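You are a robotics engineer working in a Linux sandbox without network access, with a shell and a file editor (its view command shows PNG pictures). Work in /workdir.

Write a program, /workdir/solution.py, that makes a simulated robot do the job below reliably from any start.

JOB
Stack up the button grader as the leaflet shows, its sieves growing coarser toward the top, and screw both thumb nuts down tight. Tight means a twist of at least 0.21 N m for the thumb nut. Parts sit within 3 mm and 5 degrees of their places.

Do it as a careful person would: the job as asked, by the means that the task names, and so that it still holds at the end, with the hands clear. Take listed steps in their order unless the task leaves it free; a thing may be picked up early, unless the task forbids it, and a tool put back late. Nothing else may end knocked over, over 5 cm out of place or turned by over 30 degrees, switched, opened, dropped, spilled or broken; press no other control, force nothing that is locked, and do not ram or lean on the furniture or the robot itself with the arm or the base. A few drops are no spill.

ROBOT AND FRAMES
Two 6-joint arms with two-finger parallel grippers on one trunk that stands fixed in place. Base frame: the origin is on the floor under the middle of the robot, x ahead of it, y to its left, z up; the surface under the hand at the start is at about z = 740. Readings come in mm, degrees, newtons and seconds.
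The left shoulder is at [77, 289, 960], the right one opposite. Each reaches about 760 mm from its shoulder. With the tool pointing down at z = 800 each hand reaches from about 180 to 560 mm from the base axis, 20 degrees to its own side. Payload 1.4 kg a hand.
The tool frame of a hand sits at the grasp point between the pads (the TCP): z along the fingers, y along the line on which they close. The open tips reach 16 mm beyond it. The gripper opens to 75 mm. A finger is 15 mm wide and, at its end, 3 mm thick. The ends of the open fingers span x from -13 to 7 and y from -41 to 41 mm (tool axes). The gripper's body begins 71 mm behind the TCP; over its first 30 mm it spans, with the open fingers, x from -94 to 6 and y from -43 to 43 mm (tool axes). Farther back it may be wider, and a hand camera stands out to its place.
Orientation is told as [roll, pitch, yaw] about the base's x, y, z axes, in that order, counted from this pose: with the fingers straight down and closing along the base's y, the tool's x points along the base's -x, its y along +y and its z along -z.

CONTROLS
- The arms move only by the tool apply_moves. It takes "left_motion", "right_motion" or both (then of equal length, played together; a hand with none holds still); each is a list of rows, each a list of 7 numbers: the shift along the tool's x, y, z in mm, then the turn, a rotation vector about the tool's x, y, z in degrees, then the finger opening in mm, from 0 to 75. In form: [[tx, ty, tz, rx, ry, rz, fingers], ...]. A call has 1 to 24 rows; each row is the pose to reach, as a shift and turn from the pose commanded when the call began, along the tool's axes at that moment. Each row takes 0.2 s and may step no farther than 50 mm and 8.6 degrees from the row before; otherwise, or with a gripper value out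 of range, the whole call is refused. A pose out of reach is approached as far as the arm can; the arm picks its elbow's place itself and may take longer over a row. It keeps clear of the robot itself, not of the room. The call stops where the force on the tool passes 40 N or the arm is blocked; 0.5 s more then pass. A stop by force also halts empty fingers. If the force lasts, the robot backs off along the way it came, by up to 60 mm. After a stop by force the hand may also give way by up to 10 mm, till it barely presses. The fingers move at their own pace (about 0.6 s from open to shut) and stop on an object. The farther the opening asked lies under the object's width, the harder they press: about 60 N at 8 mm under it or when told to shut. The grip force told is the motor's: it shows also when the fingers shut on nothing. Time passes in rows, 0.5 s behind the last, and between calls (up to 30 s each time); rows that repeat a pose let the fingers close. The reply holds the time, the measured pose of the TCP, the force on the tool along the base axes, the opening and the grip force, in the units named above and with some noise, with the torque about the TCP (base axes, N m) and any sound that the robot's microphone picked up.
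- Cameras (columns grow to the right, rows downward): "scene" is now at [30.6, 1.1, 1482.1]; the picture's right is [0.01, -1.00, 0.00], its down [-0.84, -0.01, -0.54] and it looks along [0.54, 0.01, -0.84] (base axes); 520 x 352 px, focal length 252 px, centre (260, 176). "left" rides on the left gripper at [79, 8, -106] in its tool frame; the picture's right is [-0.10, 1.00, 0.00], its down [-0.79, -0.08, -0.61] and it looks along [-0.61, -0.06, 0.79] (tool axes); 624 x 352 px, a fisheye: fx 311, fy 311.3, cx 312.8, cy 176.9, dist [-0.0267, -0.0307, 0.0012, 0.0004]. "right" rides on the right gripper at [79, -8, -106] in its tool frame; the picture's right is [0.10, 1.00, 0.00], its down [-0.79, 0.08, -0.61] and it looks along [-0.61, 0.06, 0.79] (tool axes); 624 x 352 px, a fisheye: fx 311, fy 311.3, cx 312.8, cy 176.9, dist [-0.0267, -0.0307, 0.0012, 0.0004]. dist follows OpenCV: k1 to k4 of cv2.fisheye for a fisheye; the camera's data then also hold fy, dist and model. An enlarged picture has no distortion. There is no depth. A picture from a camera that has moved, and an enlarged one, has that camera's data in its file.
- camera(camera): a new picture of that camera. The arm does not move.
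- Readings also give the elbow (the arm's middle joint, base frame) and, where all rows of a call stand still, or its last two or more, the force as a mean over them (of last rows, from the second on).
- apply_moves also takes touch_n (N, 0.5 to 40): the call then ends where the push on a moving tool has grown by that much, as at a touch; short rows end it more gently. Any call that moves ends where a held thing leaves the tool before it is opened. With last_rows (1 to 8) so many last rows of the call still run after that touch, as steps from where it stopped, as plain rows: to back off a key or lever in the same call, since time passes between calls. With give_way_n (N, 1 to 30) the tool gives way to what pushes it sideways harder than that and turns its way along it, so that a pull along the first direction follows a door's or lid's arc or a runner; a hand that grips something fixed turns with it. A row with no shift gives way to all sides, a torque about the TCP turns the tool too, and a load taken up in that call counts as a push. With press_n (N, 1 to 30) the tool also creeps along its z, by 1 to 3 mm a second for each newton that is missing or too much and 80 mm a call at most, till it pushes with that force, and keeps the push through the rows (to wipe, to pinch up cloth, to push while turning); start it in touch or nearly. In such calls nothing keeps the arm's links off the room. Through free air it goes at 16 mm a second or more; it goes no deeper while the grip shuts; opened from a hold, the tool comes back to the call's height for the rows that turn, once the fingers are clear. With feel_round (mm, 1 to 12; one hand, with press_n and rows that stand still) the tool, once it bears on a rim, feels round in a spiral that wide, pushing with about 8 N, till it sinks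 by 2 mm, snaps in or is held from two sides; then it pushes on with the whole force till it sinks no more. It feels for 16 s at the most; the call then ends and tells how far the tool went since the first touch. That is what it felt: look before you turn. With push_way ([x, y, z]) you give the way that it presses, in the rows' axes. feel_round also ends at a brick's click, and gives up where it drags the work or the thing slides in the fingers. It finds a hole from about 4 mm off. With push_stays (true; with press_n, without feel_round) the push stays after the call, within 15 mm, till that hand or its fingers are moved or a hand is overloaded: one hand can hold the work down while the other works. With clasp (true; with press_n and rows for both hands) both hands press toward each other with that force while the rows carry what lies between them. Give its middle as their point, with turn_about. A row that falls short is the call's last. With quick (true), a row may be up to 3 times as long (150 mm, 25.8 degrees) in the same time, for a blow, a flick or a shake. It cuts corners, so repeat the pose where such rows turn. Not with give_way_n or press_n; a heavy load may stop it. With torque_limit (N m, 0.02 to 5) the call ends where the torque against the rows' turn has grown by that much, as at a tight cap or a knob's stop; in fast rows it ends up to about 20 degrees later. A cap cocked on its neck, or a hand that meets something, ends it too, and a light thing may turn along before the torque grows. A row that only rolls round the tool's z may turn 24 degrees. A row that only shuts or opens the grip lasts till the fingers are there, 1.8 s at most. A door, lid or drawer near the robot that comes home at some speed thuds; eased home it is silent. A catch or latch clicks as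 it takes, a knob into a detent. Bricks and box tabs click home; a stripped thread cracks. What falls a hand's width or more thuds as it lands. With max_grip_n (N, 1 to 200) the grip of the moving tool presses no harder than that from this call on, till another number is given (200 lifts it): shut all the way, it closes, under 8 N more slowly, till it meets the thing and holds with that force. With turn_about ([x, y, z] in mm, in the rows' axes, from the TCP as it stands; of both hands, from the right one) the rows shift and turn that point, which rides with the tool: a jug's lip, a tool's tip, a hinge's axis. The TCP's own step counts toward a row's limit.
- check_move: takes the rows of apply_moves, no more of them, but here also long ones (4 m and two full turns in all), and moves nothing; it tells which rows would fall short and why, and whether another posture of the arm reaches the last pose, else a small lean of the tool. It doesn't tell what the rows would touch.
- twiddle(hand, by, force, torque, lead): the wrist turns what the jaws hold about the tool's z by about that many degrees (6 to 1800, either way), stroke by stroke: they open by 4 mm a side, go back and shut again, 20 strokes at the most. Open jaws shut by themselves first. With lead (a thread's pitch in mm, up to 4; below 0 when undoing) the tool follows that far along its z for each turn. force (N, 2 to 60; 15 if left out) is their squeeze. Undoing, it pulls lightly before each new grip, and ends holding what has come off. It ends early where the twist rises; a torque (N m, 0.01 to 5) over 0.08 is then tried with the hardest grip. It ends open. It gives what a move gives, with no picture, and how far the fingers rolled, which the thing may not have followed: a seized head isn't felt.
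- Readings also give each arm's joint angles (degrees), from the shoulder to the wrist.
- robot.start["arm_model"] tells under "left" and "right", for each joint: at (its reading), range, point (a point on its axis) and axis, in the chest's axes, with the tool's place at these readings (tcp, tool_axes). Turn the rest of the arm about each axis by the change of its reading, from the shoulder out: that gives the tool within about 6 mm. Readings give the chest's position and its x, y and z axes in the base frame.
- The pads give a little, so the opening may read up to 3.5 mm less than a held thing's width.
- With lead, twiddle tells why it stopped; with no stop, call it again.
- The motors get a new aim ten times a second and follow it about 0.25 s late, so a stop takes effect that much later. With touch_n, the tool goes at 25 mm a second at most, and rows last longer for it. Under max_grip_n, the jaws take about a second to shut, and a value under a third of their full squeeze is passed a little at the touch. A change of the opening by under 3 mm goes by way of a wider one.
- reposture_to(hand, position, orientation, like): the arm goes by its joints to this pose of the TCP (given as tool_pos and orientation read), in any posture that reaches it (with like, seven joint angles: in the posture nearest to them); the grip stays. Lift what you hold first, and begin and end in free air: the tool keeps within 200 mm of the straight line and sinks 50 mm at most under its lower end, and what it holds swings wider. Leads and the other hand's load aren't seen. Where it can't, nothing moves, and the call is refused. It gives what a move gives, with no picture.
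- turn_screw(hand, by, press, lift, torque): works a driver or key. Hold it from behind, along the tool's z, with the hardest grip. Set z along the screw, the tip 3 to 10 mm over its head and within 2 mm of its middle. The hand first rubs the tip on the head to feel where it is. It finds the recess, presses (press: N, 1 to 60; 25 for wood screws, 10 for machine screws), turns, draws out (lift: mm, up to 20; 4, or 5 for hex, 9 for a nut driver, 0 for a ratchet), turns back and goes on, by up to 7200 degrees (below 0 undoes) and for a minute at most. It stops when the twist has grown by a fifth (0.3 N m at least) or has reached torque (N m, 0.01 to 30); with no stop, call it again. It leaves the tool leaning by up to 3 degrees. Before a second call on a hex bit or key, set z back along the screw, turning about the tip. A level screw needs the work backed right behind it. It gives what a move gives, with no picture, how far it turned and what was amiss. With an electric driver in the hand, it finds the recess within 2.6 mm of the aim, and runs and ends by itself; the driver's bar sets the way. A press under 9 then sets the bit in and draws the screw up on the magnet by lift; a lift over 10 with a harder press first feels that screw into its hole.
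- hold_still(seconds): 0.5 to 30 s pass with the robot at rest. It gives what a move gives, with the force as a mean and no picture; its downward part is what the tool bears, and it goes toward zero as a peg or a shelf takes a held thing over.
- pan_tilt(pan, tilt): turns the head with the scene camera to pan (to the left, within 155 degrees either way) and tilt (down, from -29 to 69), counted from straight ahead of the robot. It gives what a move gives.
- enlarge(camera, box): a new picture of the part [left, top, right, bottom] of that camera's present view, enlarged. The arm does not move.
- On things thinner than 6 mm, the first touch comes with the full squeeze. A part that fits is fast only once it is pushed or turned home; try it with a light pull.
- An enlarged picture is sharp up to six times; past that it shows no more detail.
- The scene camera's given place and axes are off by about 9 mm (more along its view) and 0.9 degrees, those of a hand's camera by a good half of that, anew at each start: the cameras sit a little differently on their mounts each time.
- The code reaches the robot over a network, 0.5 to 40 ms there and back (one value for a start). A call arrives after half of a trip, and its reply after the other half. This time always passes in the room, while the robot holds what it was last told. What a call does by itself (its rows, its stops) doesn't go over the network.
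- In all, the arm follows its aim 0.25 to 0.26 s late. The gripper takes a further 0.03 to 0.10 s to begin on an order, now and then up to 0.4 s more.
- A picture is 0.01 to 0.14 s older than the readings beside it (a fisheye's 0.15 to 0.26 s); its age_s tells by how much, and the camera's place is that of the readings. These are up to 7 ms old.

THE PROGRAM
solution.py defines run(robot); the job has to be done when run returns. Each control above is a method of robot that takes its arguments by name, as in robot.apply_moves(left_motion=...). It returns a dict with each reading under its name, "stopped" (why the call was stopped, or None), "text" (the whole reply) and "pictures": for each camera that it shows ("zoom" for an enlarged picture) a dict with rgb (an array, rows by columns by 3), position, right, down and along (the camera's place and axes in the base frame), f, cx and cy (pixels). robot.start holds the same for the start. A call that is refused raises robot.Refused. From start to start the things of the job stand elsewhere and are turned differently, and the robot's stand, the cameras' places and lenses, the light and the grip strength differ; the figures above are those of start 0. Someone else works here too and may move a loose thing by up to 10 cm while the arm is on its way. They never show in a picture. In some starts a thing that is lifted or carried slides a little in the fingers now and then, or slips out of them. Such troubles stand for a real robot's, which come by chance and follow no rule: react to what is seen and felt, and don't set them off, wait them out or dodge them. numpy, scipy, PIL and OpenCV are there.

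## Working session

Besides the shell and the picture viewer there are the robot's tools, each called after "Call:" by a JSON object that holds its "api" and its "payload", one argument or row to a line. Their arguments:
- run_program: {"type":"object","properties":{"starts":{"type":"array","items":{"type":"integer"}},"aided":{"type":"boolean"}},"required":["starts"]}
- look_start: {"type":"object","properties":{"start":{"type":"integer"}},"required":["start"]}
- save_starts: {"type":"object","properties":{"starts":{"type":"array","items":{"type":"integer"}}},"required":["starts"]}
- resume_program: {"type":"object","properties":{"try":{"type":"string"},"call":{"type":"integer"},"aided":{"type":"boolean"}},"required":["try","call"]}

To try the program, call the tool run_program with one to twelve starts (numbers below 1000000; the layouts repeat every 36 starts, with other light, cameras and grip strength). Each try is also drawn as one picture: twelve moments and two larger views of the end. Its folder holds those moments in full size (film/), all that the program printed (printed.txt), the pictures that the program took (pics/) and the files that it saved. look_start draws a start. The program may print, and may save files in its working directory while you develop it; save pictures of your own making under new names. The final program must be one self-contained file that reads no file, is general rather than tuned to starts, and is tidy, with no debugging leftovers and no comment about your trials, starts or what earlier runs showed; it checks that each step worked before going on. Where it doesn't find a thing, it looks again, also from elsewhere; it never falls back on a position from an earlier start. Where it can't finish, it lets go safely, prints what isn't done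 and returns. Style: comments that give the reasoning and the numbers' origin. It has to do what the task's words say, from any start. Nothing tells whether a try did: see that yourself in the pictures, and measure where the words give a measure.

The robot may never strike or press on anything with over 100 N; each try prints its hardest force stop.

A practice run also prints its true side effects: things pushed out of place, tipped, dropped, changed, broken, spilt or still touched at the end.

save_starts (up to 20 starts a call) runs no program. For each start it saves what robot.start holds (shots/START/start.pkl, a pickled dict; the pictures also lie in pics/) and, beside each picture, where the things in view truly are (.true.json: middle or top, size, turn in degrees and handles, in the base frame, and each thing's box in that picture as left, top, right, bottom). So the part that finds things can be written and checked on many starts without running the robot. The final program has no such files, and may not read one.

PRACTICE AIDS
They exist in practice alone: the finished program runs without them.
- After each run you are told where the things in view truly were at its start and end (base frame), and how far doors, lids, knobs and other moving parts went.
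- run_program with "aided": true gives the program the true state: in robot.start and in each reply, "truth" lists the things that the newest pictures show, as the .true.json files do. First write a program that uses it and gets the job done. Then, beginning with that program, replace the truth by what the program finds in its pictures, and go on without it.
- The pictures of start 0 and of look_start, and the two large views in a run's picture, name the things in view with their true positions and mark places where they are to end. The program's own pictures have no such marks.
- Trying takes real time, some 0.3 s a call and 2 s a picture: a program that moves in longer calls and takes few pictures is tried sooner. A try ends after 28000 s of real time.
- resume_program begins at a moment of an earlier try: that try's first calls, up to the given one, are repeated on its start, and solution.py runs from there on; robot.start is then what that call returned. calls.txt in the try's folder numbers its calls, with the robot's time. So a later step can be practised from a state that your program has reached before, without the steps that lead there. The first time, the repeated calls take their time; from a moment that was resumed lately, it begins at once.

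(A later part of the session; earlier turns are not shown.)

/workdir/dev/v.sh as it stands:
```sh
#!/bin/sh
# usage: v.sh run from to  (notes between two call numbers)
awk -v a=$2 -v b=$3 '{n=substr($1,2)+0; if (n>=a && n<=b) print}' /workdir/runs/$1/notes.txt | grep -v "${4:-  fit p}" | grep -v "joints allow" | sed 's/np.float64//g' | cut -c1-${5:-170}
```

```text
truly, at the start (base frame, mm): grader base middle [477.0, 118.0, 828.0], turned -97.0 degrees; catch pan middle [273.0, -113.0, 755.0], turned -153.0 degrees; pink sieve middle [584.0, 307.0, 755.0], turned 148.0 degrees; teal sieve middle [424.0, -86.0, 755.0], turned -86.0 degrees; orange sieve middle [254.0, 270.0, 755.0], turned -86.0 degrees; purple sieve middle [581.0, -136.0, 755.0], turned 8.0 degrees; grader lid middle [390.0, 314.0, 757.0], turned -102.0 degrees; clamp bar middle [606.0, 94.0, 746.0], turned -96.0 degrees; collar middle [266.0, 181.0, 745.0], turned 64.0 degrees; collar middle [260.0, 78.0, 745.0], turned 6.0 degrees; thumb nut middle [345.0, 220.0, 750.0], turned 20.0 degrees; thumb nut middle [265.0, -11.0, 750.0], turned 21.0 degrees; teal box left front ear middle [304.0, -221.0, 741.0], turned to -0.0 degrees (shut 90.0, open 0.0); teal box left side middle [393.0, -221.0, 741.0], turned to 0.0 degrees (shut 90.0, open 0.0); blue t-shirt middle [349.0, 560.0, 762.0], its own corners (two of the hem, then the upper outer ends) [[323.0, 576.0, 741.0], [366.0, 528.0, 776.0], [363.0, 480.0, 773.0], [313.0, 661.0, 746.0]], the middle of its top edge [452.0, 498.0, 744.0], 25% lying open; teal box left back ear middle [479.0, -221.0, 741.0], turned to 0.0 degrees (shut 90.0, open 0.0)
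truly, at the end (base frame, mm): grader base middle [477.0, 118.0, 828.0], turned -97.0 degrees; catch pan middle [477.0, 119.0, 770.0], turned -99.0 degrees; pink sieve middle [476.0, 119.0, 794.0], turned 76.0 degrees; teal sieve middle [476.0, 118.0, 818.0], turned -102.0 degrees; orange sieve middle [476.0, 118.0, 842.0], turned 150.0 degrees; purple sieve middle [476.0, 119.0, 866.0], turned 40.0 degrees; grader lid middle [476.0, 118.0, 892.0], turned -125.0 degrees; clamp bar middle [476.0, 118.0, 891.0], turned -97.0 degrees; collar middle [484.0, 185.0, 902.0], turned 159.0 degrees; collar middle [468.0, 52.0, 902.0], turned 61.0 degrees; thumb nut middle [485.0, 185.0, 918.0], turned -168.0 degrees; thumb nut middle [469.0, 52.0, 918.0], turned -133.0 degrees; teal box right front ear middle [304.0, -479.0, 741.0], turned to -0.0 degrees (shut 90.0, open 0.0); orange button case middle [285.0, -585.0, 750.0], turned -86.0 degrees; blue t-shirt middle [349.0, 560.0, 762.0], its own corners (two of the hem, then the upper outer ends) [[323.0, 576.0, 741.0], [366.0, 528.0, 776.0], [363.0, 480.0, 773.0], [313.0, 661.0, 746.0]], the middle of its top edge [452.0, 498.0, 744.0], 25% lying open; teal box inner wall middle [255.0, -350.0, 741.0], turned to -0.0 degrees (shut 90.0, open 0.0)
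truly, parts that move: teal box left front ear turns from 90 (shut) to 0 (open) degrees: -0 at the start, -0 to -0 on the way, -0 at the end; teal box left side turns from 90 (shut) to 0 (open) degrees: 0 at the start, 0 to 0 on the way, 0 at the end; teal box left back ear turns from 90 (shut) to 0 (open) degrees: 0 at the start, 0 to 0 on the way, 0 at the end; teal box right front ear turns from 90 (shut) to 0 (open) degrees: -0 at the start, -0 to -0 on the way, -0 at the end; teal box inner wall turns from 90 (shut) to 0 (open) degrees: -0 at the start, -0 to -0 on the way, -0 at the end; teal box wall top turns from 90 (shut) to 0 (open) degrees: -0 at the start, -0 to -0 on the way, -0 at the end; teal box front wall turns from 90 (shut) to 0 (open) degrees: -0 at the start, -0 to -0 on the way, -0 at the end; teal box left lid wing turns from 90 (shut) to 0 (open) degrees: 0 at the start, 0 to 0 on the way, 0 at the end
The grader is stacked up and tight.

start 151: the program ran to its end; ended at 1201 s after 793 calls; force stops 0; side effects: none; picture: runs/033_start151/film.png
truly, at the start (base frame, mm): grader base middle [529.0, -51.0, 828.0], turned -24.0 degrees; catch pan middle [335.0, -213.0, 755.0], turned -92.0 degrees; pink sieve middle [607.0, 155.0, 755.0], turned -88.0 degrees; teal sieve middle [464.0, -238.0, 755.0], turned 86.0 degrees; orange sieve middle [348.0, 186.0, 755.0], turned -92.0 degrees; purple sieve middle [615.0, -238.0, 755.0], turned 59.0 degrees; grader lid middle [468.0, 147.0, 757.0], turned -91.0 degrees; clamp bar middle [381.0, -43.0, 746.0], turned -90.0 degrees; collar middle [269.0, 92.0, 745.0], turned -161.0 degrees; collar middle [325.0, -127.0, 745.0], turned 6.0 degrees; thumb nut middle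 [324.0, 20.0, 750.0], turned -28.0 degrees; thumb nut middle [296.0, -75.0, 750.0], turned 0.0 degrees; teal box left front ear middle [354.0, -371.0, 741.0], turned to -0.0 degrees (shut 90.0, open 0.0); teal box left side middle [443.0, -371.0, 741.0], turned to 0.0 degrees (shut 90.0, open 0.0); teal box left back ear middle [529.0, -371.0, 741.0], turned to 0.0 degrees (shut 90.0, open 0.0); teal box wall top middle [331.0, -500.0, 741.0], turned to -0.0 degrees (shut 90.0, open 0.0)
truly, at the end (base frame, mm): grader base middle [529.0, -52.0, 828.0], turned -24.0 degrees; catch pan middle [529.0, -52.0, 770.0], turned -125.0 degrees; pink sieve middle [528.0, -52.0, 794.0], turned -130.0 degrees; teal sieve middle [529.0, -52.0, 818.0], turned 86.0 degrees; orange sieve middle [529.0, -52.0, 842.0], turned -126.0 degrees; purple sieve middle [529.0, -53.0, 866.0], turned 76.0 degrees; grader lid middle [528.0, -53.0, 892.0], turned -123.0 degrees; clamp bar middle [528.0, -52.0, 891.0], turned -24.0 degrees; collar middle [590.0, -79.0, 902.0], turned 151.0 degrees; collar middle [467.0, -25.0, 902.0], turned -12.0 degrees; thumb nut middle [467.0, -25.0, 917.0], turned 98.0 degrees; thumb nut middle [590.0, -79.0, 918.0], turned 122.0 degrees; teal box inner wall middle [305.0, -500.0, 741.0], turned to -0.0 degrees (shut 90.0, open 0.0); teal box wall top middle [331.0, -500.0, 741.0], turned to -0.0 degrees (shut 90.0, open 0.0); teal box front wall middle [356.0, -500.0, 741.0], turned to -0.0 degrees (shut 90.0, open 0.0); blue t-shirt middle [399.0, 410.0, 762.0], its own corners (two of the hem, then the upper outer ends) [[373.0, 426.0, 741.0], [416.0, 378.0, 776.0], [413.0, 330.0, 773.0], [363.0, 511.0, 746.0]], the middle of its top edge [502.0,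 348.0, 744.0], 25% lying open
truly, parts that move: teal box left front ear turns from 90 (shut) to 0 (open) degrees: -0 at the start, -0 to -0 on the way, -0 at the end; teal box left side turns from 90 (shut) to 0 (open) degrees: 0 at the start, 0 to 0 on the way, 0 at the end; teal box left back ear turns from 90 (shut) to 0 (open) degrees: 0 at the start, 0 to 0 on the way, 0 at the end; teal box wall top turns from 90 (shut) to 0 (open) degrees: -0 at the start, -0 to -0 on the way, -0 at the end; teal box inner wall turns from 90 (shut) to 0 (open) degrees: -0 at the start, -0 to -0 on the way, -0 at the end; teal box front wall turns from 90 (shut) to 0 (open) degrees: -0 at the start, -0 to -0 on the way, -0 at the end; teal box left lid wing turns from 90 (shut) to 0 (open) degrees: 0 at the start, 0 to 0 on the way, 0 at the end; teal box lid turns from 90 (shut) to 0 (open) degrees: -0 at the start, -0 to -0 on the way, -0 at the end
The grader is stacked up and tight.

start 153: the program ran to its end; ended at 1509 s after 1015 calls; force stops 0; side effects: none; picture: runs/033_start153/film.png
truly, at the start (base frame, mm): grader base middle [637.0, 93.0, 828.0], turned -179.0 degrees; catch pan middle [322.0, -164.0, 755.0], turned 11.0 degrees; pink sieve middle [666.0, 254.0, 755.0], turned -98.0 degrees; teal sieve middle [510.0, -149.0, 755.0], turned -89.0 degrees; orange sieve middle [373.0, 276.0, 755.0], turned -94.0 degrees; purple sieve middle [683.0, -162.0, 755.0], turned 93.0 degrees; grader lid middle [520.0, 239.0, 757.0], turned -81.0 degrees; clamp bar middle [468.0, 81.0, 746.0], turned -109.0 degrees; collar middle [461.0, -66.0, 745.0], turned -17.0 degrees; collar middle [370.0, -31.0, 745.0], turned 75.0 degrees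; thumb nut middle [346.0, 152.0, 750.0], turned 7.0 degrees; thumb nut middle [315.0, 41.0, 750.0], turned -123.0 degrees; teal box inner wall middle [355.0, -400.0, 741.0], turned to -0.0 degrees (shut 90.0, open 0.0); teal box wall top middle [381.0, -400.0, 741.0], turned to -0.0 degrees (shut 90.0, open 0.0); teal box front wall middle [406.0, -400.0, 741.0], turned to -0.0 degrees (shut 90.0, open 0.0); teal box right front ear middle [404.0, -529.0, 741.0], turned to -0.0 degrees (shut 90.0, open 0.0)
truly, at the end (base frame, mm): grader base middle [615.0, 108.0, 828.0], turned -163.0 degrees; catch pan middle [614.0, 107.0, 770.0], turned 62.0 degrees; pink sieve middle [615.0, 107.0, 794.0], turned -113.0 degrees; teal sieve middle [614.0, 108.0, 818.0], turned -92.0 degrees; orange sieve middle [615.0, 107.0, 842.0], turned -109.0 degrees; purple sieve middle [615.0, 108.0, 866.0], turned 82.0 degrees; grader lid middle [615.0, 108.0, 892.0], turned -81.0 degrees; clamp bar middle [615.0, 108.0, 891.0], turned 16.0 degrees; collar middle [551.0, 89.0, 902.0], turned -6.0 degrees; collar middle [679.0, 127.0, 902.0], turned 107.0 degrees; thumb nut middle [550.0, 89.0, 917.0], turned 125.0 degrees; thumb nut middle [679.0, 127.0, 918.0], turned 57.0 degrees; teal box inner wall middle [355.0, -400.0, 741.0], turned to -0.0 degrees (shut 90.0, open 0.0); teal box wall top middle [381.0, -400.0, 741.0], turned to -0.0 degrees (shut 90.0, open 0.0); teal box right front ear middle [404.0, -529.0, 741.0], turned to -0.0 degrees (shut 90.0, open 0.0); teal box front wall middle [406.0, -400.0, 741.0], turned to -0.0 degrees (shut 90.0, open 0.0)
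truly, parts that move: teal box inner wall turns from 90 (shut) to 0 (open) degrees: -0 at the start, -0 to -0 on the way, -0 at the end; teal box wall top turns from 90 (shut) to 0 (open) degrees: -0 at the start, -0 to -0 on the way, -0 at the end; teal box front wall turns from 90 (shut) to 0 (open) degrees: -0 at the start, -0 to -0 on the way, -0 at the end; teal box right front ear turns from 90 (shut) to 0 (open) degrees: -0 at the start, -0 to -0 on the way, -0 at the end; teal box left front ear turns from 90 (shut) to 0 (open) degrees: -0 at the start, -0 to -0 on the way, -0 at the end; teal box left side turns from 90 (shut) to 0 (open) degrees: 0 at the start, 0 to 0 on the way, 0 at the end; teal box left back ear turns from 90 (shut) to 0 (open) degrees: 0 at the start, 0 to 0 on the way, 0 at the end; teal box left lid wing turns from 90 (shut) to 0 (open) degrees: 0 at the start, 0 to 0 on the way, 0 at the end
Mishap: the base is not where it was seen.
Mishap: the base is not where it was seen.
The grader is stacked up and tight.

start 155: the program ran to its end; ended at 1315 s after 863 calls; force stops 0; side effects: none; picture: runs/033_start155/film.png
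truly, at the start (base frame, mm): grader base middle [561.0, -66.0, 828.0], turned -75.0 degrees; catch pan middle [304.0, -221.0, 755.0], turned 84.0 degrees; pink sieve middle [605.0, 113.0, 755.0], turned -108.0 degrees; teal sieve middle [465.0, -296.0, 755.0], turned -107.0 degrees; orange sieve middle [317.0, 136.0, 755.0], turned -9.0 degrees; purple sieve middle [608.0, -248.0, 755.0], turned -166.0 degrees; grader lid middle [468.0, 112.0, 757.0], turned -82.0 degrees; clamp bar middle [398.0, -107.0, 746.0], turned 93.0 degrees; collar middle [454.0, -33.0, 745.0], turned -16.0 degrees; collar middle [298.0, -332.0, 745.0], turned 119.0 degrees; thumb nut middle [339.0, 41.0, 750.0], turned 48.0 degrees; thumb nut middle [276.0, -42.0, 750.0], turned 71.0 degrees; blue t-shirt middle [399.0, 360.0, 762.0], its own corners (two of the hem, then the upper outer ends) [[373.0, 376.0, 741.0], [416.0, 328.0, 776.0], [413.0, 280.0, 773.0], [363.0, 461.0, 746.0]], the middle of its top edge [502.0, 298.0, 744.0], 25% lying open; teal box left front ear middle [354.0, -421.0, 741.0], turned to -0.0 degrees (shut 90.0, open 0.0); folded pink t-shirt middle [641.0, 406.0, 770.0], turned -89.0 degrees; folded pink t-shirt middle [637.0, 399.0, 750.0], turned -91.0 degrees
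truly, at the end (base frame, mm): grader base middle [542.0, -63.0, 828.0], turned -61.0 degrees; catch pan middle [542.0, -63.0, 770.0], turned 126.0 degrees; pink sieve middle [542.0, -63.0, 794.0], turned -113.0 degrees; teal sieve middle [542.0, -62.0, 818.0], turned -116.0 degrees; orange sieve middle [542.0, -63.0, 842.0], turned -74.0 degrees; purple sieve middle [542.0, -63.0, 866.0], turned -175.0 degrees; grader lid middle [541.0, -63.0, 892.0], turned -106.0 degrees; clamp bar middle [542.0, -63.0, 891.0], turned 119.0 degrees; collar middle [574.0, -121.0, 902.0], turned -61.0 degrees; collar middle [509.0, -5.0, 902.0], turned 88.0 degrees; thumb nut middle [509.0, -4.0, 917.0], turned 123.0 degrees; thumb nut middle [574.0, -121.0, 918.0], turned -136.0 degrees; teal box inner wall middle [305.0, -550.0, 741.0], turned to -0.0 degrees (shut 90.0, open 0.0); teal box wall top middle [331.0, -550.0, 741.0], turned to -0.0 degrees (shut 90.0, open 0.0); teal box left front ear middle [354.0, -421.0, 741.0], turned to -0.0 degrees (shut 90.0, open 0.0); teal box front wall middle [356.0, -550.0, 741.0], turned to -0.0 degrees (shut 90.0, open 0.0)
truly, parts that move: teal box left front ear turns from 90 (shut) to 0 (open) degrees: -0 at the start, -0 to -0 on the way, -0 at the end; teal box left side turns from 90 (shut) to 0 (open) degrees: 0 at the start, 0 to 0 on the way, 0 at the end; teal box left back ear turns from 90 (shut) to 0 (open) degrees: 0 at the start, 0 to 0 on the way, 0 at the end; teal box inner wall turns from 90 (shut) to 0 (open) degrees: -0 at the start, -0 to -0 on the way, -0 at the end; teal box wall top turns from 90 (shut) to 0 (open) degrees: -0 at the start, -0 to -0 on the way, -0 at the end; teal box front wall turns from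 90 (shut) to 0 (open) degrees: -0 at the start, -0 to -0 on the way, -0 at the end; teal box left lid wing turns from 90 (shut) to 0 (open) degrees: 0 at the start, 0 to 0 on the way, 0 at the end; teal box lid turns from 90 (shut) to 0 (open) degrees: -0 at the start, -0 to -0 on the way, -0 at the end
The grader is stacked up and tight.

start 156: the program ran to its end; ended at 1331 s after 792 calls; force stops 0; side effects: none; picture: runs/033_start156/film.png
truly, at the start (base frame, mm): grader base middle [515.0, -25.0, 828.0], turned -90.0 degrees; catch pan middle [338.0, -202.0, 755.0], turned -65.0 degrees; pink sieve middle [604.0, 172.0, 755.0], turned -84.0 degrees; teal sieve middle [472.0, -249.0, 755.0], turned -91.0 degrees; orange sieve middle [319.0, 173.0, 755.0], turned 41.0 degrees; purple sieve middle [606.0, -209.0, 755.0], turned -72.0 degrees; grader lid middle [480.0, 169.0, 757.0], turned -91.0 degrees; clamp bar middle [398.0, -28.0, 746.0], turned 103.0 degrees; collar middle [623.0, -97.0, 745.0], turned -99.0 degrees; collar middle [324.0, -92.0, 745.0], turned 167.0 degrees; thumb nut middle [294.0, 34.0, 750.0], turned 151.0 degrees; thumb nut middle [341.0, -304.0, 750.0], turned 5.0 degrees; teal box left front ear middle [354.0, -371.0, 741.0], turned to -0.0 degrees (shut 90.0, open 0.0); teal box left side middle [443.0, -371.0, 741.0], turned to 0.0 degrees (shut 90.0, open 0.0); teal box left back ear middle [529.0, -371.0, 741.0], turned to 0.0 degrees (shut 90.0, open 0.0); teal box inner wall middle [305.0, -500.0, 741.0], turned to -0.0 degrees (shut 90.0, open 0.0)
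truly, at the end (base frame, mm): grader base middle [515.0, -25.0, 828.0], turned -90.0 degrees; catch pan middle [515.0, -25.0, 770.0], turned -58.0 degrees; pink sieve middle [514.0, -26.0, 794.0], turned -131.0 degrees; teal sieve middle [514.0, -25.0, 818.0], turned -40.0 degrees; orange sieve middle [515.0, -24.0, 842.0], turned 20.0 degrees; purple sieve middle [515.0, -25.0, 866.0], turned -39.0 degrees; grader lid middle [514.0, -25.0, 892.0], turned -106.0 degrees; clamp bar middle [516.0, -24.0, 891.0], turned 90.0 degrees; collar middle [516.0, -92.0, 902.0], turned -136.0 degrees; collar middle [516.0, 42.0, 902.0], turned -169.0 degrees; thumb nut middle [515.0, 42.0, 918.0], turned 11.0 degrees; thumb nut middle [515.0, -92.0, 917.0], turned -155.0 degrees; teal box inner wall middle [305.0, -500.0, 741.0], turned to -0.0 degrees (shut 90.0, open 0.0); teal box wall top middle [331.0, -500.0, 741.0], turned to -0.0 degrees (shut 90.0, open 0.0); teal box front wall middle [357.0, -500.0, 741.0], turned to -0.0 degrees (shut 90.0, open 0.0); blue t-shirt middle [399.0, 411.0, 762.0], its own corners (two of the hem, then the upper outer ends) [[372.0, 426.0, 741.0], [416.0, 378.0, 776.0], [413.0, 330.0, 773.0], [363.0, 511.0, 746.0]], the middle of its top edge [502.0, 348.0, 744.0], 25% lying open
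truly, parts that move: teal box left front ear turns from 90 (shut) to 0 (open) degrees: -0 at the start, -0 to -0 on the way, -0 at the end; teal box left side turns from 90 (shut) to 0 (open) degrees: 0 at the start, 0 to 0 on the way, 0 at the end; teal box left back ear turns from 90 (shut) to 0 (open) degrees: 0 at the start, 0 to 0 on the way, 0 at the end; teal box inner wall turns from 90 (shut) to 0 (open) degrees: -0 at the start, -0 to -0 on the way, -0 at the end; teal box wall top turns from 90 (shut) to 0 (open) degrees: -0 at the start, -0 to -0 on the way, -0 at the end; teal box front wall turns from 90 (shut) to 0 (open) degrees: -0 at the start, -0 to -0 on the way, -0 at the end; teal box left lid wing turns from 90 (shut) to 0 (open) degrees: 0 at the start, 0 to 0 on the way, 0 at the end
Mishap: the thumb nut is not where it was seen.
The grader is stacked up and tight.

start 158: the program ran to its end; ended at 1188 s after 794 calls; force stops 0; side effects: none; picture: runs/033_start158/film.png
truly, at the start (base frame, mm): grader base middle [559.0, 108.0, 828.0], turned -5.0 degrees; catch pan middle [340.0, -60.0, 755.0], turned -90.0 degrees; pink sieve middle [564.0, 276.0, 755.0], turned -94.0 degrees; teal sieve middle [469.0, -60.0, 755.0], turned 84.0 degrees; orange sieve middle [325.0, 403.0, 755.0], turned -175.0 degrees; purple sieve middle [605.0, -57.0, 755.0], turned -86.0 degrees; grader lid middle [437.0, 273.0, 757.0], turned -95.0 degrees; clamp bar middle [401.0, 100.0, 746.0], turned 98.0 degrees; collar middle [327.0, 125.0, 745.0], turned -177.0 degrees; collar middle [322.0, -160.0, 745.0], turned 20.0 degrees; thumb nut middle [323.0, 241.0, 750.0], turned 22.0 degrees; thumb nut middle [320.0, 78.0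, 750.0], turned -110.0 degrees; teal box left front ear middle [354.0, -221.0, 741.0], turned to -0.0 degrees (shut 90.0, open 0.0); teal box left side middle [443.0, -221.0, 741.0], turned to 0.0 degrees (shut 90.0, open 0.0); blue t-shirt middle [399.0, 560.0, 762.0], its own corners (two of the hem, then the upper outer ends) [[373.0, 576.0, 741.0], [416.0, 528.0, 776.0], [413.0, 480.0, 773.0], [363.0, 661.0, 746.0]], the middle of its top edge [502.0, 498.0, 744.0], 25% lying open; teal box inner wall middle [305.0, -350.0, 741.0], turned to -0.0 degrees (shut 90.0, open 0.0)
truly, at the end (base frame, mm): grader base middle [560.0, 109.0, 828.0], turned -5.0 degrees; catch pan middle [560.0, 108.0, 770.0], turned -54.0 degrees; pink sieve middle [560.0, 108.0, 794.0], turned -91.0 degrees; teal sieve middle [560.0, 108.0, 818.0], turned 103.0 degrees; orange sieve middle [560.0, 108.0, 842.0], turned 75.0 degrees; purple sieve middle [559.0, 108.0, 866.0], turned -99.0 degrees; grader lid middle [558.0, 108.0, 892.0], turned -103.0 degrees; clamp bar middle [559.0, 108.0, 891.0], turned 175.0 degrees; collar middle [626.0, 102.0, 902.0], turned -150.0 degrees; collar middle [493.0, 114.0, 902.0], turned 48.0 degrees; thumb nut middle [493.0, 115.0, 917.0], turned 146.0 degrees; thumb nut middle [626.0, 102.0, 918.0], turned 144.0 degrees; teal box right front ear middle [354.0, -479.0, 741.0], turned to -0.0 degrees (shut 90.0, open 0.0); orange button case middle [335.0, -585.0, 750.0], turned -86.0 degrees; teal box inner wall middle [305.0, -350.0, 741.0], turned to -0.0 degrees (shut 90.0, open 0.0); teal box wall top middle [331.0, -350.0, 741.0], turned to -0.0 degrees (shut 90.0, open 0.0)
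truly, parts that move: teal box left front ear turns from 90 (shut) to 0 (open) degrees: -0 at the start, -0 to -0 on the way, -0 at the end; teal box left side turns from 90 (shut) to 0 (open) degrees: 0 at the start, 0 to 0 on the way, 0 at the end; teal box inner wall turns from 90 (shut) to 0 (open) degrees: -0 at the start, -0 to -0 on the way, -0 at the end; teal box right front ear turns from 90 (shut) to 0 (open) degrees: -0 at the start, -0 to -0 on the way, -0 at the end; teal box wall top turns from 90 (shut) to 0 (open) degrees: -0 at the start, -0 to -0 on the way, -0 at the end; teal box front wall turns from 90 (shut) to 0 (open) degrees: -0 at the start, -0 to -0 on the way, -0 at the end; teal box left back ear turns from 90 (shut) to 0 (open) degrees: 0 at the start, 0 to 0 on the way, 0 at the end; teal box left lid wing turns from 90 (shut) to 0 (open) degrees: 0 at the start, 0 to 0 on the way, 0 at the end
The grader is stacked up and tight.

start 160: the program ran to its end; ended at 1211 s after 786 calls; force stops 0; side effects: none; picture: runs/033_start160/film.png
truly, at the start (base frame, mm): grader base middle [532.0, 110.0, 828.0], turned -177.0 degrees; catch pan middle [326.0, -106.0, 755.0], turned -97.0 degrees; pink sieve middle [615.0, 270.0, 755.0], turned -83.0 degrees; teal sieve middle [486.0, -91.0, 755.0], turned -91.0 degrees; orange sieve middle [340.0, 231.0, 755.0], turned -88.0 degrees; purple sieve middle [608.0, -104.0, 755.0], turned 96.0 degrees; grader lid middle [457.0, 270.0, 757.0], turned -89.0 degrees; clamp bar middle [392.0, 75.0, 746.0], turned -87.0 degrees; collar middle [651.0, 53.0, 745.0], turned -95.0 degrees; collar middle [321.0, -204.0, 745.0], turned 35.0 degrees; thumb nut middle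 [299.0, -7.0, 750.0], turned -133.0 degrees; thumb nut middle [409.0, -201.0, 750.0], turned -53.0 degrees; teal box inner wall middle [305.0, -400.0, 741.0], turned to -0.0 degrees (shut 90.0, open 0.0); teal box wall top middle [331.0, -400.0, 741.0], turned to -0.0 degrees (shut 90.0, open 0.0); teal box front wall middle [356.0, -400.0, 741.0], turned to -0.0 degrees (shut 90.0, open 0.0); teal box right front ear middle [354.0, -529.0, 741.0], turned to -0.0 degrees (shut 90.0, open 0.0)
truly, at the end (base frame, mm): grader base middle [533.0, 111.0, 828.0], turned -177.0 degrees; catch pan middle [533.0, 111.0, 770.0], turned -55.0 degrees; pink sieve middle [533.0, 111.0, 794.0], turned -97.0 degrees; teal sieve middle [532.0, 111.0, 818.0], turned -83.0 degrees; orange sieve middle [531.0, 111.0, 842.0], turned -70.0 degrees; purple sieve middle [531.0, 112.0, 866.0], turned 113.0 degrees; grader lid middle [531.0, 112.0, 892.0], turned -98.0 degrees; clamp bar middle [533.0, 111.0, 891.0], turned 3.0 degrees; collar middle [466.0, 107.0, 902.0], turned -87.0 degrees; collar middle [600.0, 114.0, 902.0], turned 80.0 degrees; thumb nut middle [600.0, 114.0, 918.0], turned 96.0 degrees; thumb nut middle [466.0, 107.0, 917.0], turned 108.0 degrees; teal box inner wall middle [305.0, -400.0, 741.0], turned to -0.0 degrees (shut 90.0, open 0.0); teal box wall top middle [331.0, -400.0, 741.0], turned to -0.0 degrees (shut 90.0, open 0.0); blue t-shirt middle [399.0, 510.0, 762.0], its own corners (two of the hem, then the upper outer ends) [[373.0, 526.0, 741.0], [416.0, 478.0, 776.0], [413.0, 430.0, 773.0], [363.0, 611.0, 746.0]], the middle of its top edge [502.0, 448.0, 744.0], 25% lying open; teal box front wall middle [356.0, -400.0, 741.0], turned to -0.0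 degrees (shut 90.0, open 0.0)
truly, parts that move: teal box inner wall turns from 90 (shut) to 0 (open) degrees: -0 at the start, -0 to -0 on the way, -0 at the end; teal box wall top turns from 90 (shut) to 0 (open) degrees: -0 at the start, -0 to -0 on the way, -0 at the end; teal box front wall turns from 90 (shut) to 0 (open) degrees: -0 at the start, -0 to -0 on the way, -0 at the end; teal box right front ear turns from 90 (shut) to 0 (open) degrees: -0 at the start, -0 to -0 on the way, -0 at the end; teal box left front ear turns from 90 (shut) to 0 (open) degrees: -0 at the start, -0 to -0 on the way, -0 at the end; teal box left side turns from 90 (shut) to 0 (open) degrees: 0 at the start, 0 to 0 on the way, 0 at the end; teal box left back ear turns from 90 (shut) to 0 (open) degrees: 0 at the start, 0 to 0 on the way, 0 at the end; teal box left lid wing turns from 90 (shut) to 0 (open) degrees: 0 at the start, 0 to 0 on the way, 0 at the end
The grader is stacked up and tight.

start 161: the program ran to its end; ended at 1354 s after 843 calls; force stops 0; side effects: none; picture: runs/033_start161/film.png
truly, at the start (base frame, mm): grader base middle [522.0, 18.0, 828.0], turned 8.0 degrees; catch pan middle [334.0, -224.0, 755.0], turned -129.0 degrees; pink sieve middle [660.0, 159.0, 755.0], turned -4.0 degrees; teal sieve middle [494.0, -236.0, 755.0], turned -79.0 degrees; orange sieve middle [338.0, 163.0, 755.0], turned -92.0 degrees; purple sieve middle [645.0, -201.0, 755.0], turned 6.0 degrees; grader lid middle [468.0, 163.0, 757.0], turned -99.0 degrees; clamp bar middle [396.0, -54.0, 746.0], turned -92.0 degrees; collar middle [571.0, -114.0, 745.0], turned 64.0 degrees; collar middle [469.0, -130.0, 745.0], turned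 -151.0 degrees; thumb nut middle [384.0, 68.0, 750.0], turned -14.0 degrees; thumb nut middle [346.0, 14.0, 750.0], turned 3.0 degrees; teal box left front ear middle [354.0, -371.0, 741.0], turned to -0.0 degrees (shut 90.0, open 0.0); teal box left side middle [443.0, -371.0, 741.0], turned to 0.0 degrees (shut 90.0, open 0.0); teal box left back ear middle [529.0, -371.0, 741.0], turned to 0.0 degrees (shut 90.0, open 0.0); blue t-shirt middle [399.0, 410.0, 762.0], its own corners (two of the hem, then the upper outer ends) [[373.0, 426.0, 741.0], [416.0, 378.0, 776.0], [413.0, 330.0, 773.0], [363.0, 511.0, 746.0]], the middle of its top edge [502.0, 348.0, 744.0], 25% lying open
truly, at the end (base frame, mm): grader base middle [521.0, 18.0, 828.0], turned 8.0 degrees; catch pan middle [521.0, 18.0, 770.0], turned -87.0 degrees; pink sieve middle [521.0, 18.0, 794.0], turned -29.0 degrees; teal sieve middle [521.0, 18.0, 818.0], turned -53.0 degrees; orange sieve middle [522.0, 17.0, 842.0], turned -84.0 degrees; purple sieve middle [522.0, 17.0, 866.0], turned 31.0 degrees; grader lid middle [522.0, 18.0, 892.0], turned -107.0 degrees; clamp bar middle [522.0, 18.0, 891.0], turned -172.0 degrees; collar middle [455.0, 8.0, 902.0], turned 82.0 degrees; collar middle [588.0, 27.0, 902.0], turned -145.0 degrees; thumb nut middle [455.0, 9.0, 917.0], turned 121.0 degrees; thumb nut middle [588.0, 28.0, 918.0], turned -145.0 degrees; teal box inner wall middle [305.0, -500.0, 741.0], turned to -0.0 degrees (shut 90.0, open 0.0); teal box wall top middle [331.0, -500.0, 741.0], turned to -0.0 degrees (shut 90.0, open 0.0); teal box front wall middle [356.0, -500.0, 741.0], turned to -0.0 degrees (shut 90.0, open 0.0); blue t-shirt middle [399.0, 410.0, 762.0], its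 own corners (two of the hem, then the upper outer ends) [[373.0, 426.0, 741.0], [416.0, 378.0, 776.0], [413.0, 330.0, 773.0], [363.0, 511.0, 746.0]], the middle of its top edge [502.0, 348.0, 744.0], 25% lying open
truly, parts that move: teal box left front ear turns from 90 (shut) to 0 (open) degrees: -0 at the start, -0 to -0 on the way, -0 at the end; teal box left side turns from 90 (shut) to 0 (open) degrees: 0 at the start, 0 to 0 on the way, 0 at the end; teal box left back ear turns from 90 (shut) to 0 (open) degrees: 0 at the start, 0 to 0 on the way, 0 at the end; teal box inner wall turns from 90 (shut) to 0 (open) degrees: -0 at the start, -0 to -0 on the way, -0 at the end; teal box wall top turns from 90 (shut) to 0 (open) degrees: -0 at the start, -0 to -0 on the way, -0 at the end; teal box front wall turns from 90 (shut) to 0 (open) degrees: -0 at the start, -0 to -0 on the way, -0 at the end; teal box left lid wing turns from 90 (shut) to 0 (open) degrees: 0 at the start, 0 to 0 on the way, 0 at the end; teal box lid turns from 90 (shut) to 0 (open) degrees: -0 at the start, -0 to -0 on the way, -0 at the end
Mishap: the teal sieve does not sit right.
The grader is stacked up and tight.

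start 163: the program ran to its end; ended at 1480 s after 879 calls; force stops 0; side effects: none; picture: runs/033_start163/film.png
truly, at the start (base frame, mm): grader base middle [554.0, 73.0, 828.0], turned -82.0 degrees; catch pan middle [392.0, -150.0, 755.0], turned -89.0 degrees; pink sieve middle [659.0, 281.0, 755.0], turned -82.0 degrees; teal sieve middle [520.0, -128.0, 755.0], turned -85.0 degrees; orange sieve middle [338.0, 282.0, 755.0], turned 93.0 degrees; purple sieve middle [657.0, -169.0, 755.0], turned 111.0 degrees; grader lid middle [486.0, 256.0, 757.0], turned -153.0 degrees; clamp bar middle [448.0, 77.0, 746.0], turned -86.0 degrees; collar middle [358.0, 97.0, 745.0], turned 168.0 degrees; collar middle [371.0, -37.0, 745.0], turned 151.0 degrees; thumb nut middle [662.0, 101.0, 750.0], turned 156.0 degrees; thumb nut middle [702.0, -17.0, 750.0], turned -135.0 degrees; teal box inner wall middle [355.0, -400.0, 741.0], turned to -0.0 degrees (shut 90.0, open 0.0); teal box wall top middle [381.0, -400.0, 741.0], turned to -0.0 degrees (shut 90.0, open 0.0); teal box front wall middle [406.0, -400.0, 741.0], turned to -0.0 degrees (shut 90.0, open 0.0); teal box right front ear middle [404.0, -529.0, 741.0], turned to -0.0 degrees (shut 90.0, open 0.0)
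truly, at the end (base frame, mm): grader base middle [554.0, 73.0, 828.0], turned -82.0 degrees; catch pan middle [555.0, 73.0, 770.0], turned -80.0 degrees; pink sieve middle [554.0, 73.0, 794.0], turned -121.0 degrees; teal sieve middle [554.0, 73.0, 818.0], turned -61.0 degrees; orange sieve middle [554.0, 72.0, 842.0], turned 20.0 degrees; purple sieve middle [553.0, 72.0, 866.0], turned 139.0 degrees; grader lid middle [553.0, 72.0, 892.0], turned -161.0 degrees; clamp bar middle [553.0, 74.0, 891.0], turned -82.0 degrees; collar middle [545.0, 139.0, 902.0], turned 180.0 degrees; collar middle [563.0, 7.0, 902.0], turned 174.0 degrees; thumb nut middle [545.0, 140.0, 917.0], turned -55.0 degrees; thumb nut middle [563.0, 7.0, 918.0], turned 70.0 degrees; teal box inner wall middle [355.0, -400.0, 741.0], turned to -0.0 degrees (shut 90.0, open 0.0); teal box wall top middle [381.0, -400.0, 741.0], turned to -0.0 degrees (shut 90.0, open 0.0); teal box right front ear middle [404.0, -529.0, 741.0], turned to -0.0 degrees (shut 90.0, open 0.0); teal box front wall middle [406.0, -400.0, 741.0], turned to -0.0 degrees (shut 90.0, open 0.0)
truly, parts that move: teal box inner wall turns from 90 (shut) to 0 (open) degrees: -0 at the start, -0 to -0 on the way, -0 at the end; teal box wall top turns from 90 (shut) to 0 (open) degrees: -0 at the start, -0 to -0 on the way, -0 at the end; teal box front wall turns from 90 (shut) to 0 (open) degrees: -0 at the start, -0 to -0 on the way, -0 at the end; teal box right front ear turns from 90 (shut) to 0 (open) degrees: -0 at the start, -0 to -0 on the way, -0 at the end; teal box left front ear turns from 90 (shut) to 0 (open) degrees: -0 at the start, -0 to -0 on the way, -0 at the end; teal box left side turns from 90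 (shut) to 0 (open) degrees: 0 at the start, 0 to 0 on the way, 0 at the end; teal box left back ear turns from 90 (shut) to 0 (open) degrees: 0 at the start, 0 to 0 on the way, 0 at the end; teal box left lid wing turns from 90 (shut) to 0 (open) degrees: 0 at the start, 0 to 0 on the way, 0 at the end
The grader is stacked up and tight.
```

```bash
cd /workdir/dev; grep -n "TROUBLE" ../runs/033_*/notes.txt | cut -c1-150; grep -h "TEXT" ../runs/033_*/notes.txt | sed 's/^\[[0-9]* [0-9]*s\] *//; s/[0-9.-]\+/N/g' | cut -c1-110 | sort | uniq -c | sort -rn | head; n=$(grep "does not go into" ../runs/033_start144/notes.txt | head -1 | sed 's/\[\([0-9]*\) .*/\1/'); ./v.sh 033_start144 $((n-55)) $((n+25)) '  fit p' 160
```

```text
../runs/033_start117/notes.txt:163:[125 209s] TROUBLE Mishap: the base is not where it was seen.
../runs/033_start144/notes.txt:289:[156 246s] TROUBLE Mishap: the pink sieve does not go into its seat.
../runs/033_start153/notes.txt:811:[621 963s] TROUBLE Mishap: the base is not where it was seen.
../runs/033_start153/notes.txt:824:[636 983s] TROUBLE Mishap: the base is not where it was seen.
../runs/033_start156/notes.txt:721:[511 852s] TROUBLE Mishap: the thumb nut is not where it was seen.
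../runs/033_start161/notes.txt:249:[166 257s] TROUBLE Mishap: the teal sieve does not sit right.
[102 163s] look look_at_grader base! pink catc teal purp [  1.11   0.78 165.03]
[102 163s]   err base(-9.0,-11.7,-0.4) pink(-15.9,-13.1,2.6 t1)
[105 168s] look enter base! pink catc! teal [ 1.4   0.29 27.39]
[105 168s]   err base(-9.2,-11.5,-0.4) catc(-9.2,-11.3,-0.4) pink(-15.3,-16.5,0.0 t1)
[110 176s]     landed [-2.34  0.43 -1.23  0.55  0.64  0.03]
[112 177s] look enter base! pink catc! teal clam! [ 1.91  1.58 13.13]
[112 177s]   err base(-9.2,-11.5,-0.4) catc(-9.2,-11.3,-0.4) pink(-16.0,-17.0,-1.3 t1)
[114 184s] down 2.0 False [ 1.74 -0.47  5.76] [0.9, -0.2, 0.1]
[116 185s] look look_at_stack base! pink catc! teal clam! [ 2.62 -0.3   6.09]
[116 185s]   err base(-9.2,-11.5,-0.4) catc(-9.2,-12.3,-0.4) pink(-16.2,-17.7,-1.3 t1)
[119 188s] look enter base! pink catc! teal [ 2.29 -0.22 30.52]
[119 188s]   err base(-9.2,-11.5,-0.4) catc(-9.2,-12.3,-0.4) pink(-15.2,-17.3,-0.9 t1)
[122 193s]     landed [0.26 0.67 0.26 0.26 0.06 0.1 ]
[124 194s] look enter base! pink catc! teal clam! [ 0.75 -0.09 12.2 ]
[124 194s]   err base(-9.2,-11.5,-0.4) catc(-9.3,-12.3,-0.4) pink(-14.9,-17.1,-1.2 t1)
[126 201s] down 2.0 True [ 1.45 -0.83  3.91] [-8.4, 5.8, 1.5]
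[128 207s] down -1.5 False [5.12 0.67 6.04] [-4.0, 4.6, 0.8]
[130 208s] look look_at_stack base! pink catc! teal clam! [5.26 1.16 5.62]
[130 208s]   err base(-9.3,-11.5,-0.4) catc(-9.3,-12.3,-0.4) pink(-15.7,-18.1,-1.8 t2)
[133 211s] look enter base! pink catc teal [ 0.48  0.15 28.35]
[133 211s]   err base(-9.3,-11.6,-0.4) catc(-10.9,-12.4,-0.4) pink(-15.0,-17.9,-1.0 t1)
[136 216s]     landed [-1.25  0.85 -0.27  0.03  0.32  0.12]
[138 217s] look enter base! pink catc! teal clam! [ 1.52  2.24 13.03]
[138 217s]   err base(-9.3,-11.6,-0.4) catc(-11.0,-12.4,-0.4) pink(-14.7,-17.7,-1.4 t1)
[140 224s] down 2.0 False [2.53 2.3  5.92] [-8.2, 5.7, 1.9]
[142 226s] look look_at_stack base! pink catc! teal clam! [2.84 2.35 6.03]
[142 226s]   err base(-9.4,-11.6,-0.4) catc(-11.0,-12.4,-0.4) pink(-15.0,-18.6,-1.4 t1)
[145 229s] look enter base pink catc! teal [ 2.49  3.16 30.45]
[145 229s]   err base(-9.5,-11.8,-0.4) catc(-10.5,-12.5,-0.4) pink(-13.6,-18.0,-0.9 t1)
[150 237s]     landed [ 0.1   1.48 -0.35  0.3   0.19 -0.14]
[152 238s] look enter base! pink catc! teal clam! [ 0.95 -2.69 12.72]
[152 238s]   err base(-9.5,-11.7,-0.4) catc(-10.6,-12.5,-0.4) pink(-14.2,-17.9,-0.7)
[154 245s] down 2.0 False [ 1.56 -2.71  6.09] [-5.5, 4.7, 0.9]
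[156 246s] look look_at_stack base! pink catc! teal clam! [ 2.11 -2.23  6.74]
[156 246s]   err base(-9.5,-11.8,-0.4) catc(-10.5,-12.5,-0.4) pink(-14.2,-17.6,-2.6 t1)
[156 246s] TROUBLE Mishap: the pink sieve does not go into its seat.
[156 246s] CHECKPOINT 156
[160 253s] look look_at_grader base pink teal purp [ -0.92   5.63 161.19]
[160 253s]   err base(-13.9,-16.9,-0.4) pink(-14.8,-15.2,0.8)
[163 257s] look enter base! pink catc teal clam! [ 1.65  0.22 30.27]
[163 257s]   err base(-13.9,-16.9,-0.4) catc(-14.8,-17.7,-0.4) pink(-14.3,-17.3,-0.1 t1)
[164 259s]     landed [ 0.2   0.39 -0.17  0.27  0.31 -0.04]
[166 260s] look enter base pink catc teal clam! [-1.52 -1.4  13.32]
[166 260s]   err base(-13.1,-17.8,-0.4) catc(-15.4,-17.4,-0.4) pink(-15.0,-17.7,-0.1)
[167 263s] down 2.0 True [-0.91 -1.55  1.83] [0.3, 0.1, 0.4]
[168 264s] down -1.5 True [ 1.19 -0.03  0.2 ] [-3.0, 1.4, 0.2]
[170 265s] look look_at_stack base pink catc! teal! clam! [ 0.86 -0.4   0.08]
[170 265s]   err base(-12.9,-17.9,-0.4) catc(-15.3,-16.4,-0.4) pink(-15.1,-17.8,-0.3)
[170 265s] release pink sieve
[174 269s] look release base! catc! pink teal purp clam! False
[174 269s]   err base(-12.9,-17.9,-0.4) pink(-14.3,-16.9,-0.6)
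[175 273s] SEATED pink sieve [ 0.89 -0.67  0.  ] ca[1. 0.] pi[ 1. -2.]
[175 273s] CHECKPOINT 175
[175 273s] PICK teal sieve (0.61, 'right', 28, 8.0, 60, array([ 0.,  0., -0.]))
```

```bash
cd /workdir/dev; ./v.sh 033_start144 20 112 'zzzz' 175 | grep -v "settle\|hardship\|scene f=" | tail -95
```

```text
[63 94s]   fit p30.4 right f=377 catc=0.86
[63 94s]   fit p30.5 right f=377 purp=0.77 clam=0.92
[63 94s] look pick base catc purp clam None
[63 94s]   err base(-8.1,-11.6,-0.4) catc(-16.8,-5.0,-0.0 t1)
[67 104s]   fit p31.1 right f=371 base=0.92
[67 104s]   fit p31.2 right f=371 catc=0.82
[67 104s]   fit p31.3 right f=371 catc=0.82
[67 104s]   fit p31.4 right f=371 catc=0.82
[67 104s]   fit p31.5 right f=371 oran=0.65 lid=0.90 clam=1.00 coll=0.82
[67 104s] look look_at_grader base catc oran lid clam coll [ -0.71   0.18 185.5 ]
[67 104s]   err base(-8.3,-11.7,-0.4) catc(-8.7,-11.1,0.1)
[70 108s]   fit p32.1 right f=313 base=0.62
[70 108s]   fit p32.2 right f=313 base=0.62
[70 108s]   fit p32.3 right f=313 base=0.62
[70 108s]   fit p32.4 right f=313 catc=0.83
[70 108s]   fit p32.5 right f=313 catc=0.83
[70 108s]   fit p32.6 right f=313 catc=0.83
[70 108s]   fit p32.7 right f=313 base=0.70 pink=0.86 oran=0.70 lid=0.95 clam=0.90 coll=0.93 thum=0.82
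[70 108s] look enter base catc pink oran lid clam coll thum [ 0.19  1.89 26.17]
[70 108s]   err base(-8.3,-11.6,-0.4) catc(-9.0,-11.5,-0.2)
[71 111s]     landed [ 1.15 -0.02 -0.42  0.12 -0.06 -0.02]
[73 112s]   fit p33.1 right f=321 base=0.73
[73 112s]   fit p33.2 right f=321 base=0.72
[73 112s]   fit p33.3 right f=321 base=0.72
[73 112s]   fit p33.4 right f=321 catc=0.79
[73 112s]   fit p33.5 right f=321 catc=0.78
[73 112s]   fit p33.6 right f=321 catc=0.78
[73 112s]   fit p33.7 right f=321 pink=0.88 oran=0.68 lid=0.88 clam=0.85 coll=0.93
[73 112s] look enter base catc pink oran lid clam coll [-0.31  1.41 13.3 ]
[73 112s]   err base(-8.3,-11.3,-0.4) catc(-8.7,-12.0,-0.1)
[75 119s] down 2.0 True [-0.06 -0.84  2.16] [-5.9, -3.6, 0.9]
[76 120s] down -1.5 True [ 0.85 -0.74  0.74] [0.0, 1.0, 0.4]
[78 121s]   fit p34.1 right f=350 base=0.57
[78 121s]   fit p34.2 right f=350 base=0.54
[78 121s]   fit p34.3 right f=350 base=0.57
[78 121s]   fit p34.4 right f=350 catc=0.91
[78 121s]   fit p34.5 right f=350 base=0.58 pink=0.95 oran=0.78 lid=0.87 clam=0.90 coll=0.96
[78 121s] look look_at_stack base catc pink oran lid clam coll [ 0.72 -0.56  0.52]
[78 121s]   err base(-8.3,-11.2,-0.4) catc(-8.5,-10.9,0.1)
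[78 121s] release catch pan
[82 125s]   fit p35.1 right f=401 base=0.73
[82 125s]   fit p35.2 right f=401 base=0.70
[82 125s]   fit p35.3 right f=401 base=0.69
[82 125s]   fit p35.4 right f=401 catc=0.95 pink=0.83 oran=0.63 lid=0.82 clam=0.85
[82 125s] look release base catc pink oran lid clam False
[82 125s]   err base(-8.3,-11.0,-0.4) catc(-8.4,-10.7,-0.2)
[83 129s] SEATED catch pan [ 0.68 -0.72  0.  ] ca[1. 0.]
[83 129s] CHECKPOINT 83
[83 129s] PICK pink sieve (1.24, 'left', 41, -24.0, 60, array([ 0., -0., -0.]))
[91 148s]   fit p36.1 left f=404 pink=0.79
[91 148s] look pick pink False
[91 148s]   err base(-8.8,-11.4,-0.4) pink(1.8,-17.2,0.5)
[94 151s]   fit p37.1 left f=398 pink=0.66
[94 151s] look pick pink False
[94 151s]   err base(-8.8,-11.5,-0.4) pink(2.0,-17.6,0.5)
[95 153s]     landed [ 0.99  0.43 -0.31 -0.06 -0.12 -0.06]
[96 154s] gripped pink sieve 3.7 35.7
[99 157s]   fit p38.1 left f=418 pink=0.85
[99 157s]   fit p38.2 left f=418 
[99 157s] look pick pink False
[99 157s]   err base(-8.8,-11.5,-0.4) pink(1.3,-18.2,0.7)
[102 163s]   fit p39.1 left f=332 base=0.46
[102 163s]   fit p39.2 left f=332 base=0.38
[102 163s]   fit p39.3 left f=332 base=0.63
[102 163s]   fit p39.4 left f=332 pink=0.78
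[102 163s]   fit p39.5 left f=332 pink=0.78
[102 163s]   fit p39.6 left f=332 pink=0.79
[102 163s]   fit p39.7 left f=332 base=0.38 catc=0.56 teal=0.48 purp=0.57
[102 163s]   fit p39.8 left f=332 catc=0.17 purp=0.42
[102 163s]   fit p39.9 left f=332 base=0.61
[102 163s]   fit p39.10 left f=332 base=0.61
[102 163s]   fit p39.11 left f=332 teal=0.79
[102 163s] look look_at_grader base! pink catc teal purp [  1.11   0.78 165.03]
[102 163s]   err base(-9.0,-11.7,-0.4) pink(-15.9,-13.1,2.6 t1)
[105 168s]   fit p40.1 left f=406 base=0.42
[105 168s]   fit p40.2 left f=406 base=0.45
[105 168s]   fit p40.3 left f=406 base=0.46
[105 168s]   fit p40.4 left f=406 pink=0.83
[105 168s]   fit p40.5 left f=406 pink=0.83
[105 168s]   fit p40.6 left f=406 pink=0.83
[105 168s]   fit p40.7 left f=406 base=0.26 catc=0.21 teal=0.66
[105 168s]   fit p40.8 left f=406 teal=0.69
[105 168s] look enter base! pink catc! teal [ 1.4   0.29 27.39]
[105 168s]   err base(-9.2,-11.5,-0.4) catc(-9.2,-11.3,-0.4) pink(-15.3,-16.5,0.0 t1)
[110 176s]     landed [-2.34  0.43 -1.23  0.55  0.64  0.03]
[112 177s]   fit p41.1 left f=399 base=0.32
[112 177s]   fit p41.2 left f=399 base=0.32
[112 177s]   fit p41.3 left f=399 base=0.52
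[112 177s]   fit p41.4 left f=399 pink=0.83
[112 177s]   fit p41.5 left f=399 pink=0.83
[112 177s]   fit p41.6 left f=399 pink=0.83
[112 177s]   fit p41.7 left f=399 base=0.33 catc=0.27 teal=0.73 clam=0.23
[112 177s]   fit p41.8 left f=399 teal=0.68
[112 177s] look enter base! pink catc! teal clam! [ 1.91  1.58 13.13]
[112 177s]   err base(-9.2,-11.5,-0.4) catc(-9.2,-11.3,-0.4) pink(-16.0,-17.0,-1.3 t1)
```

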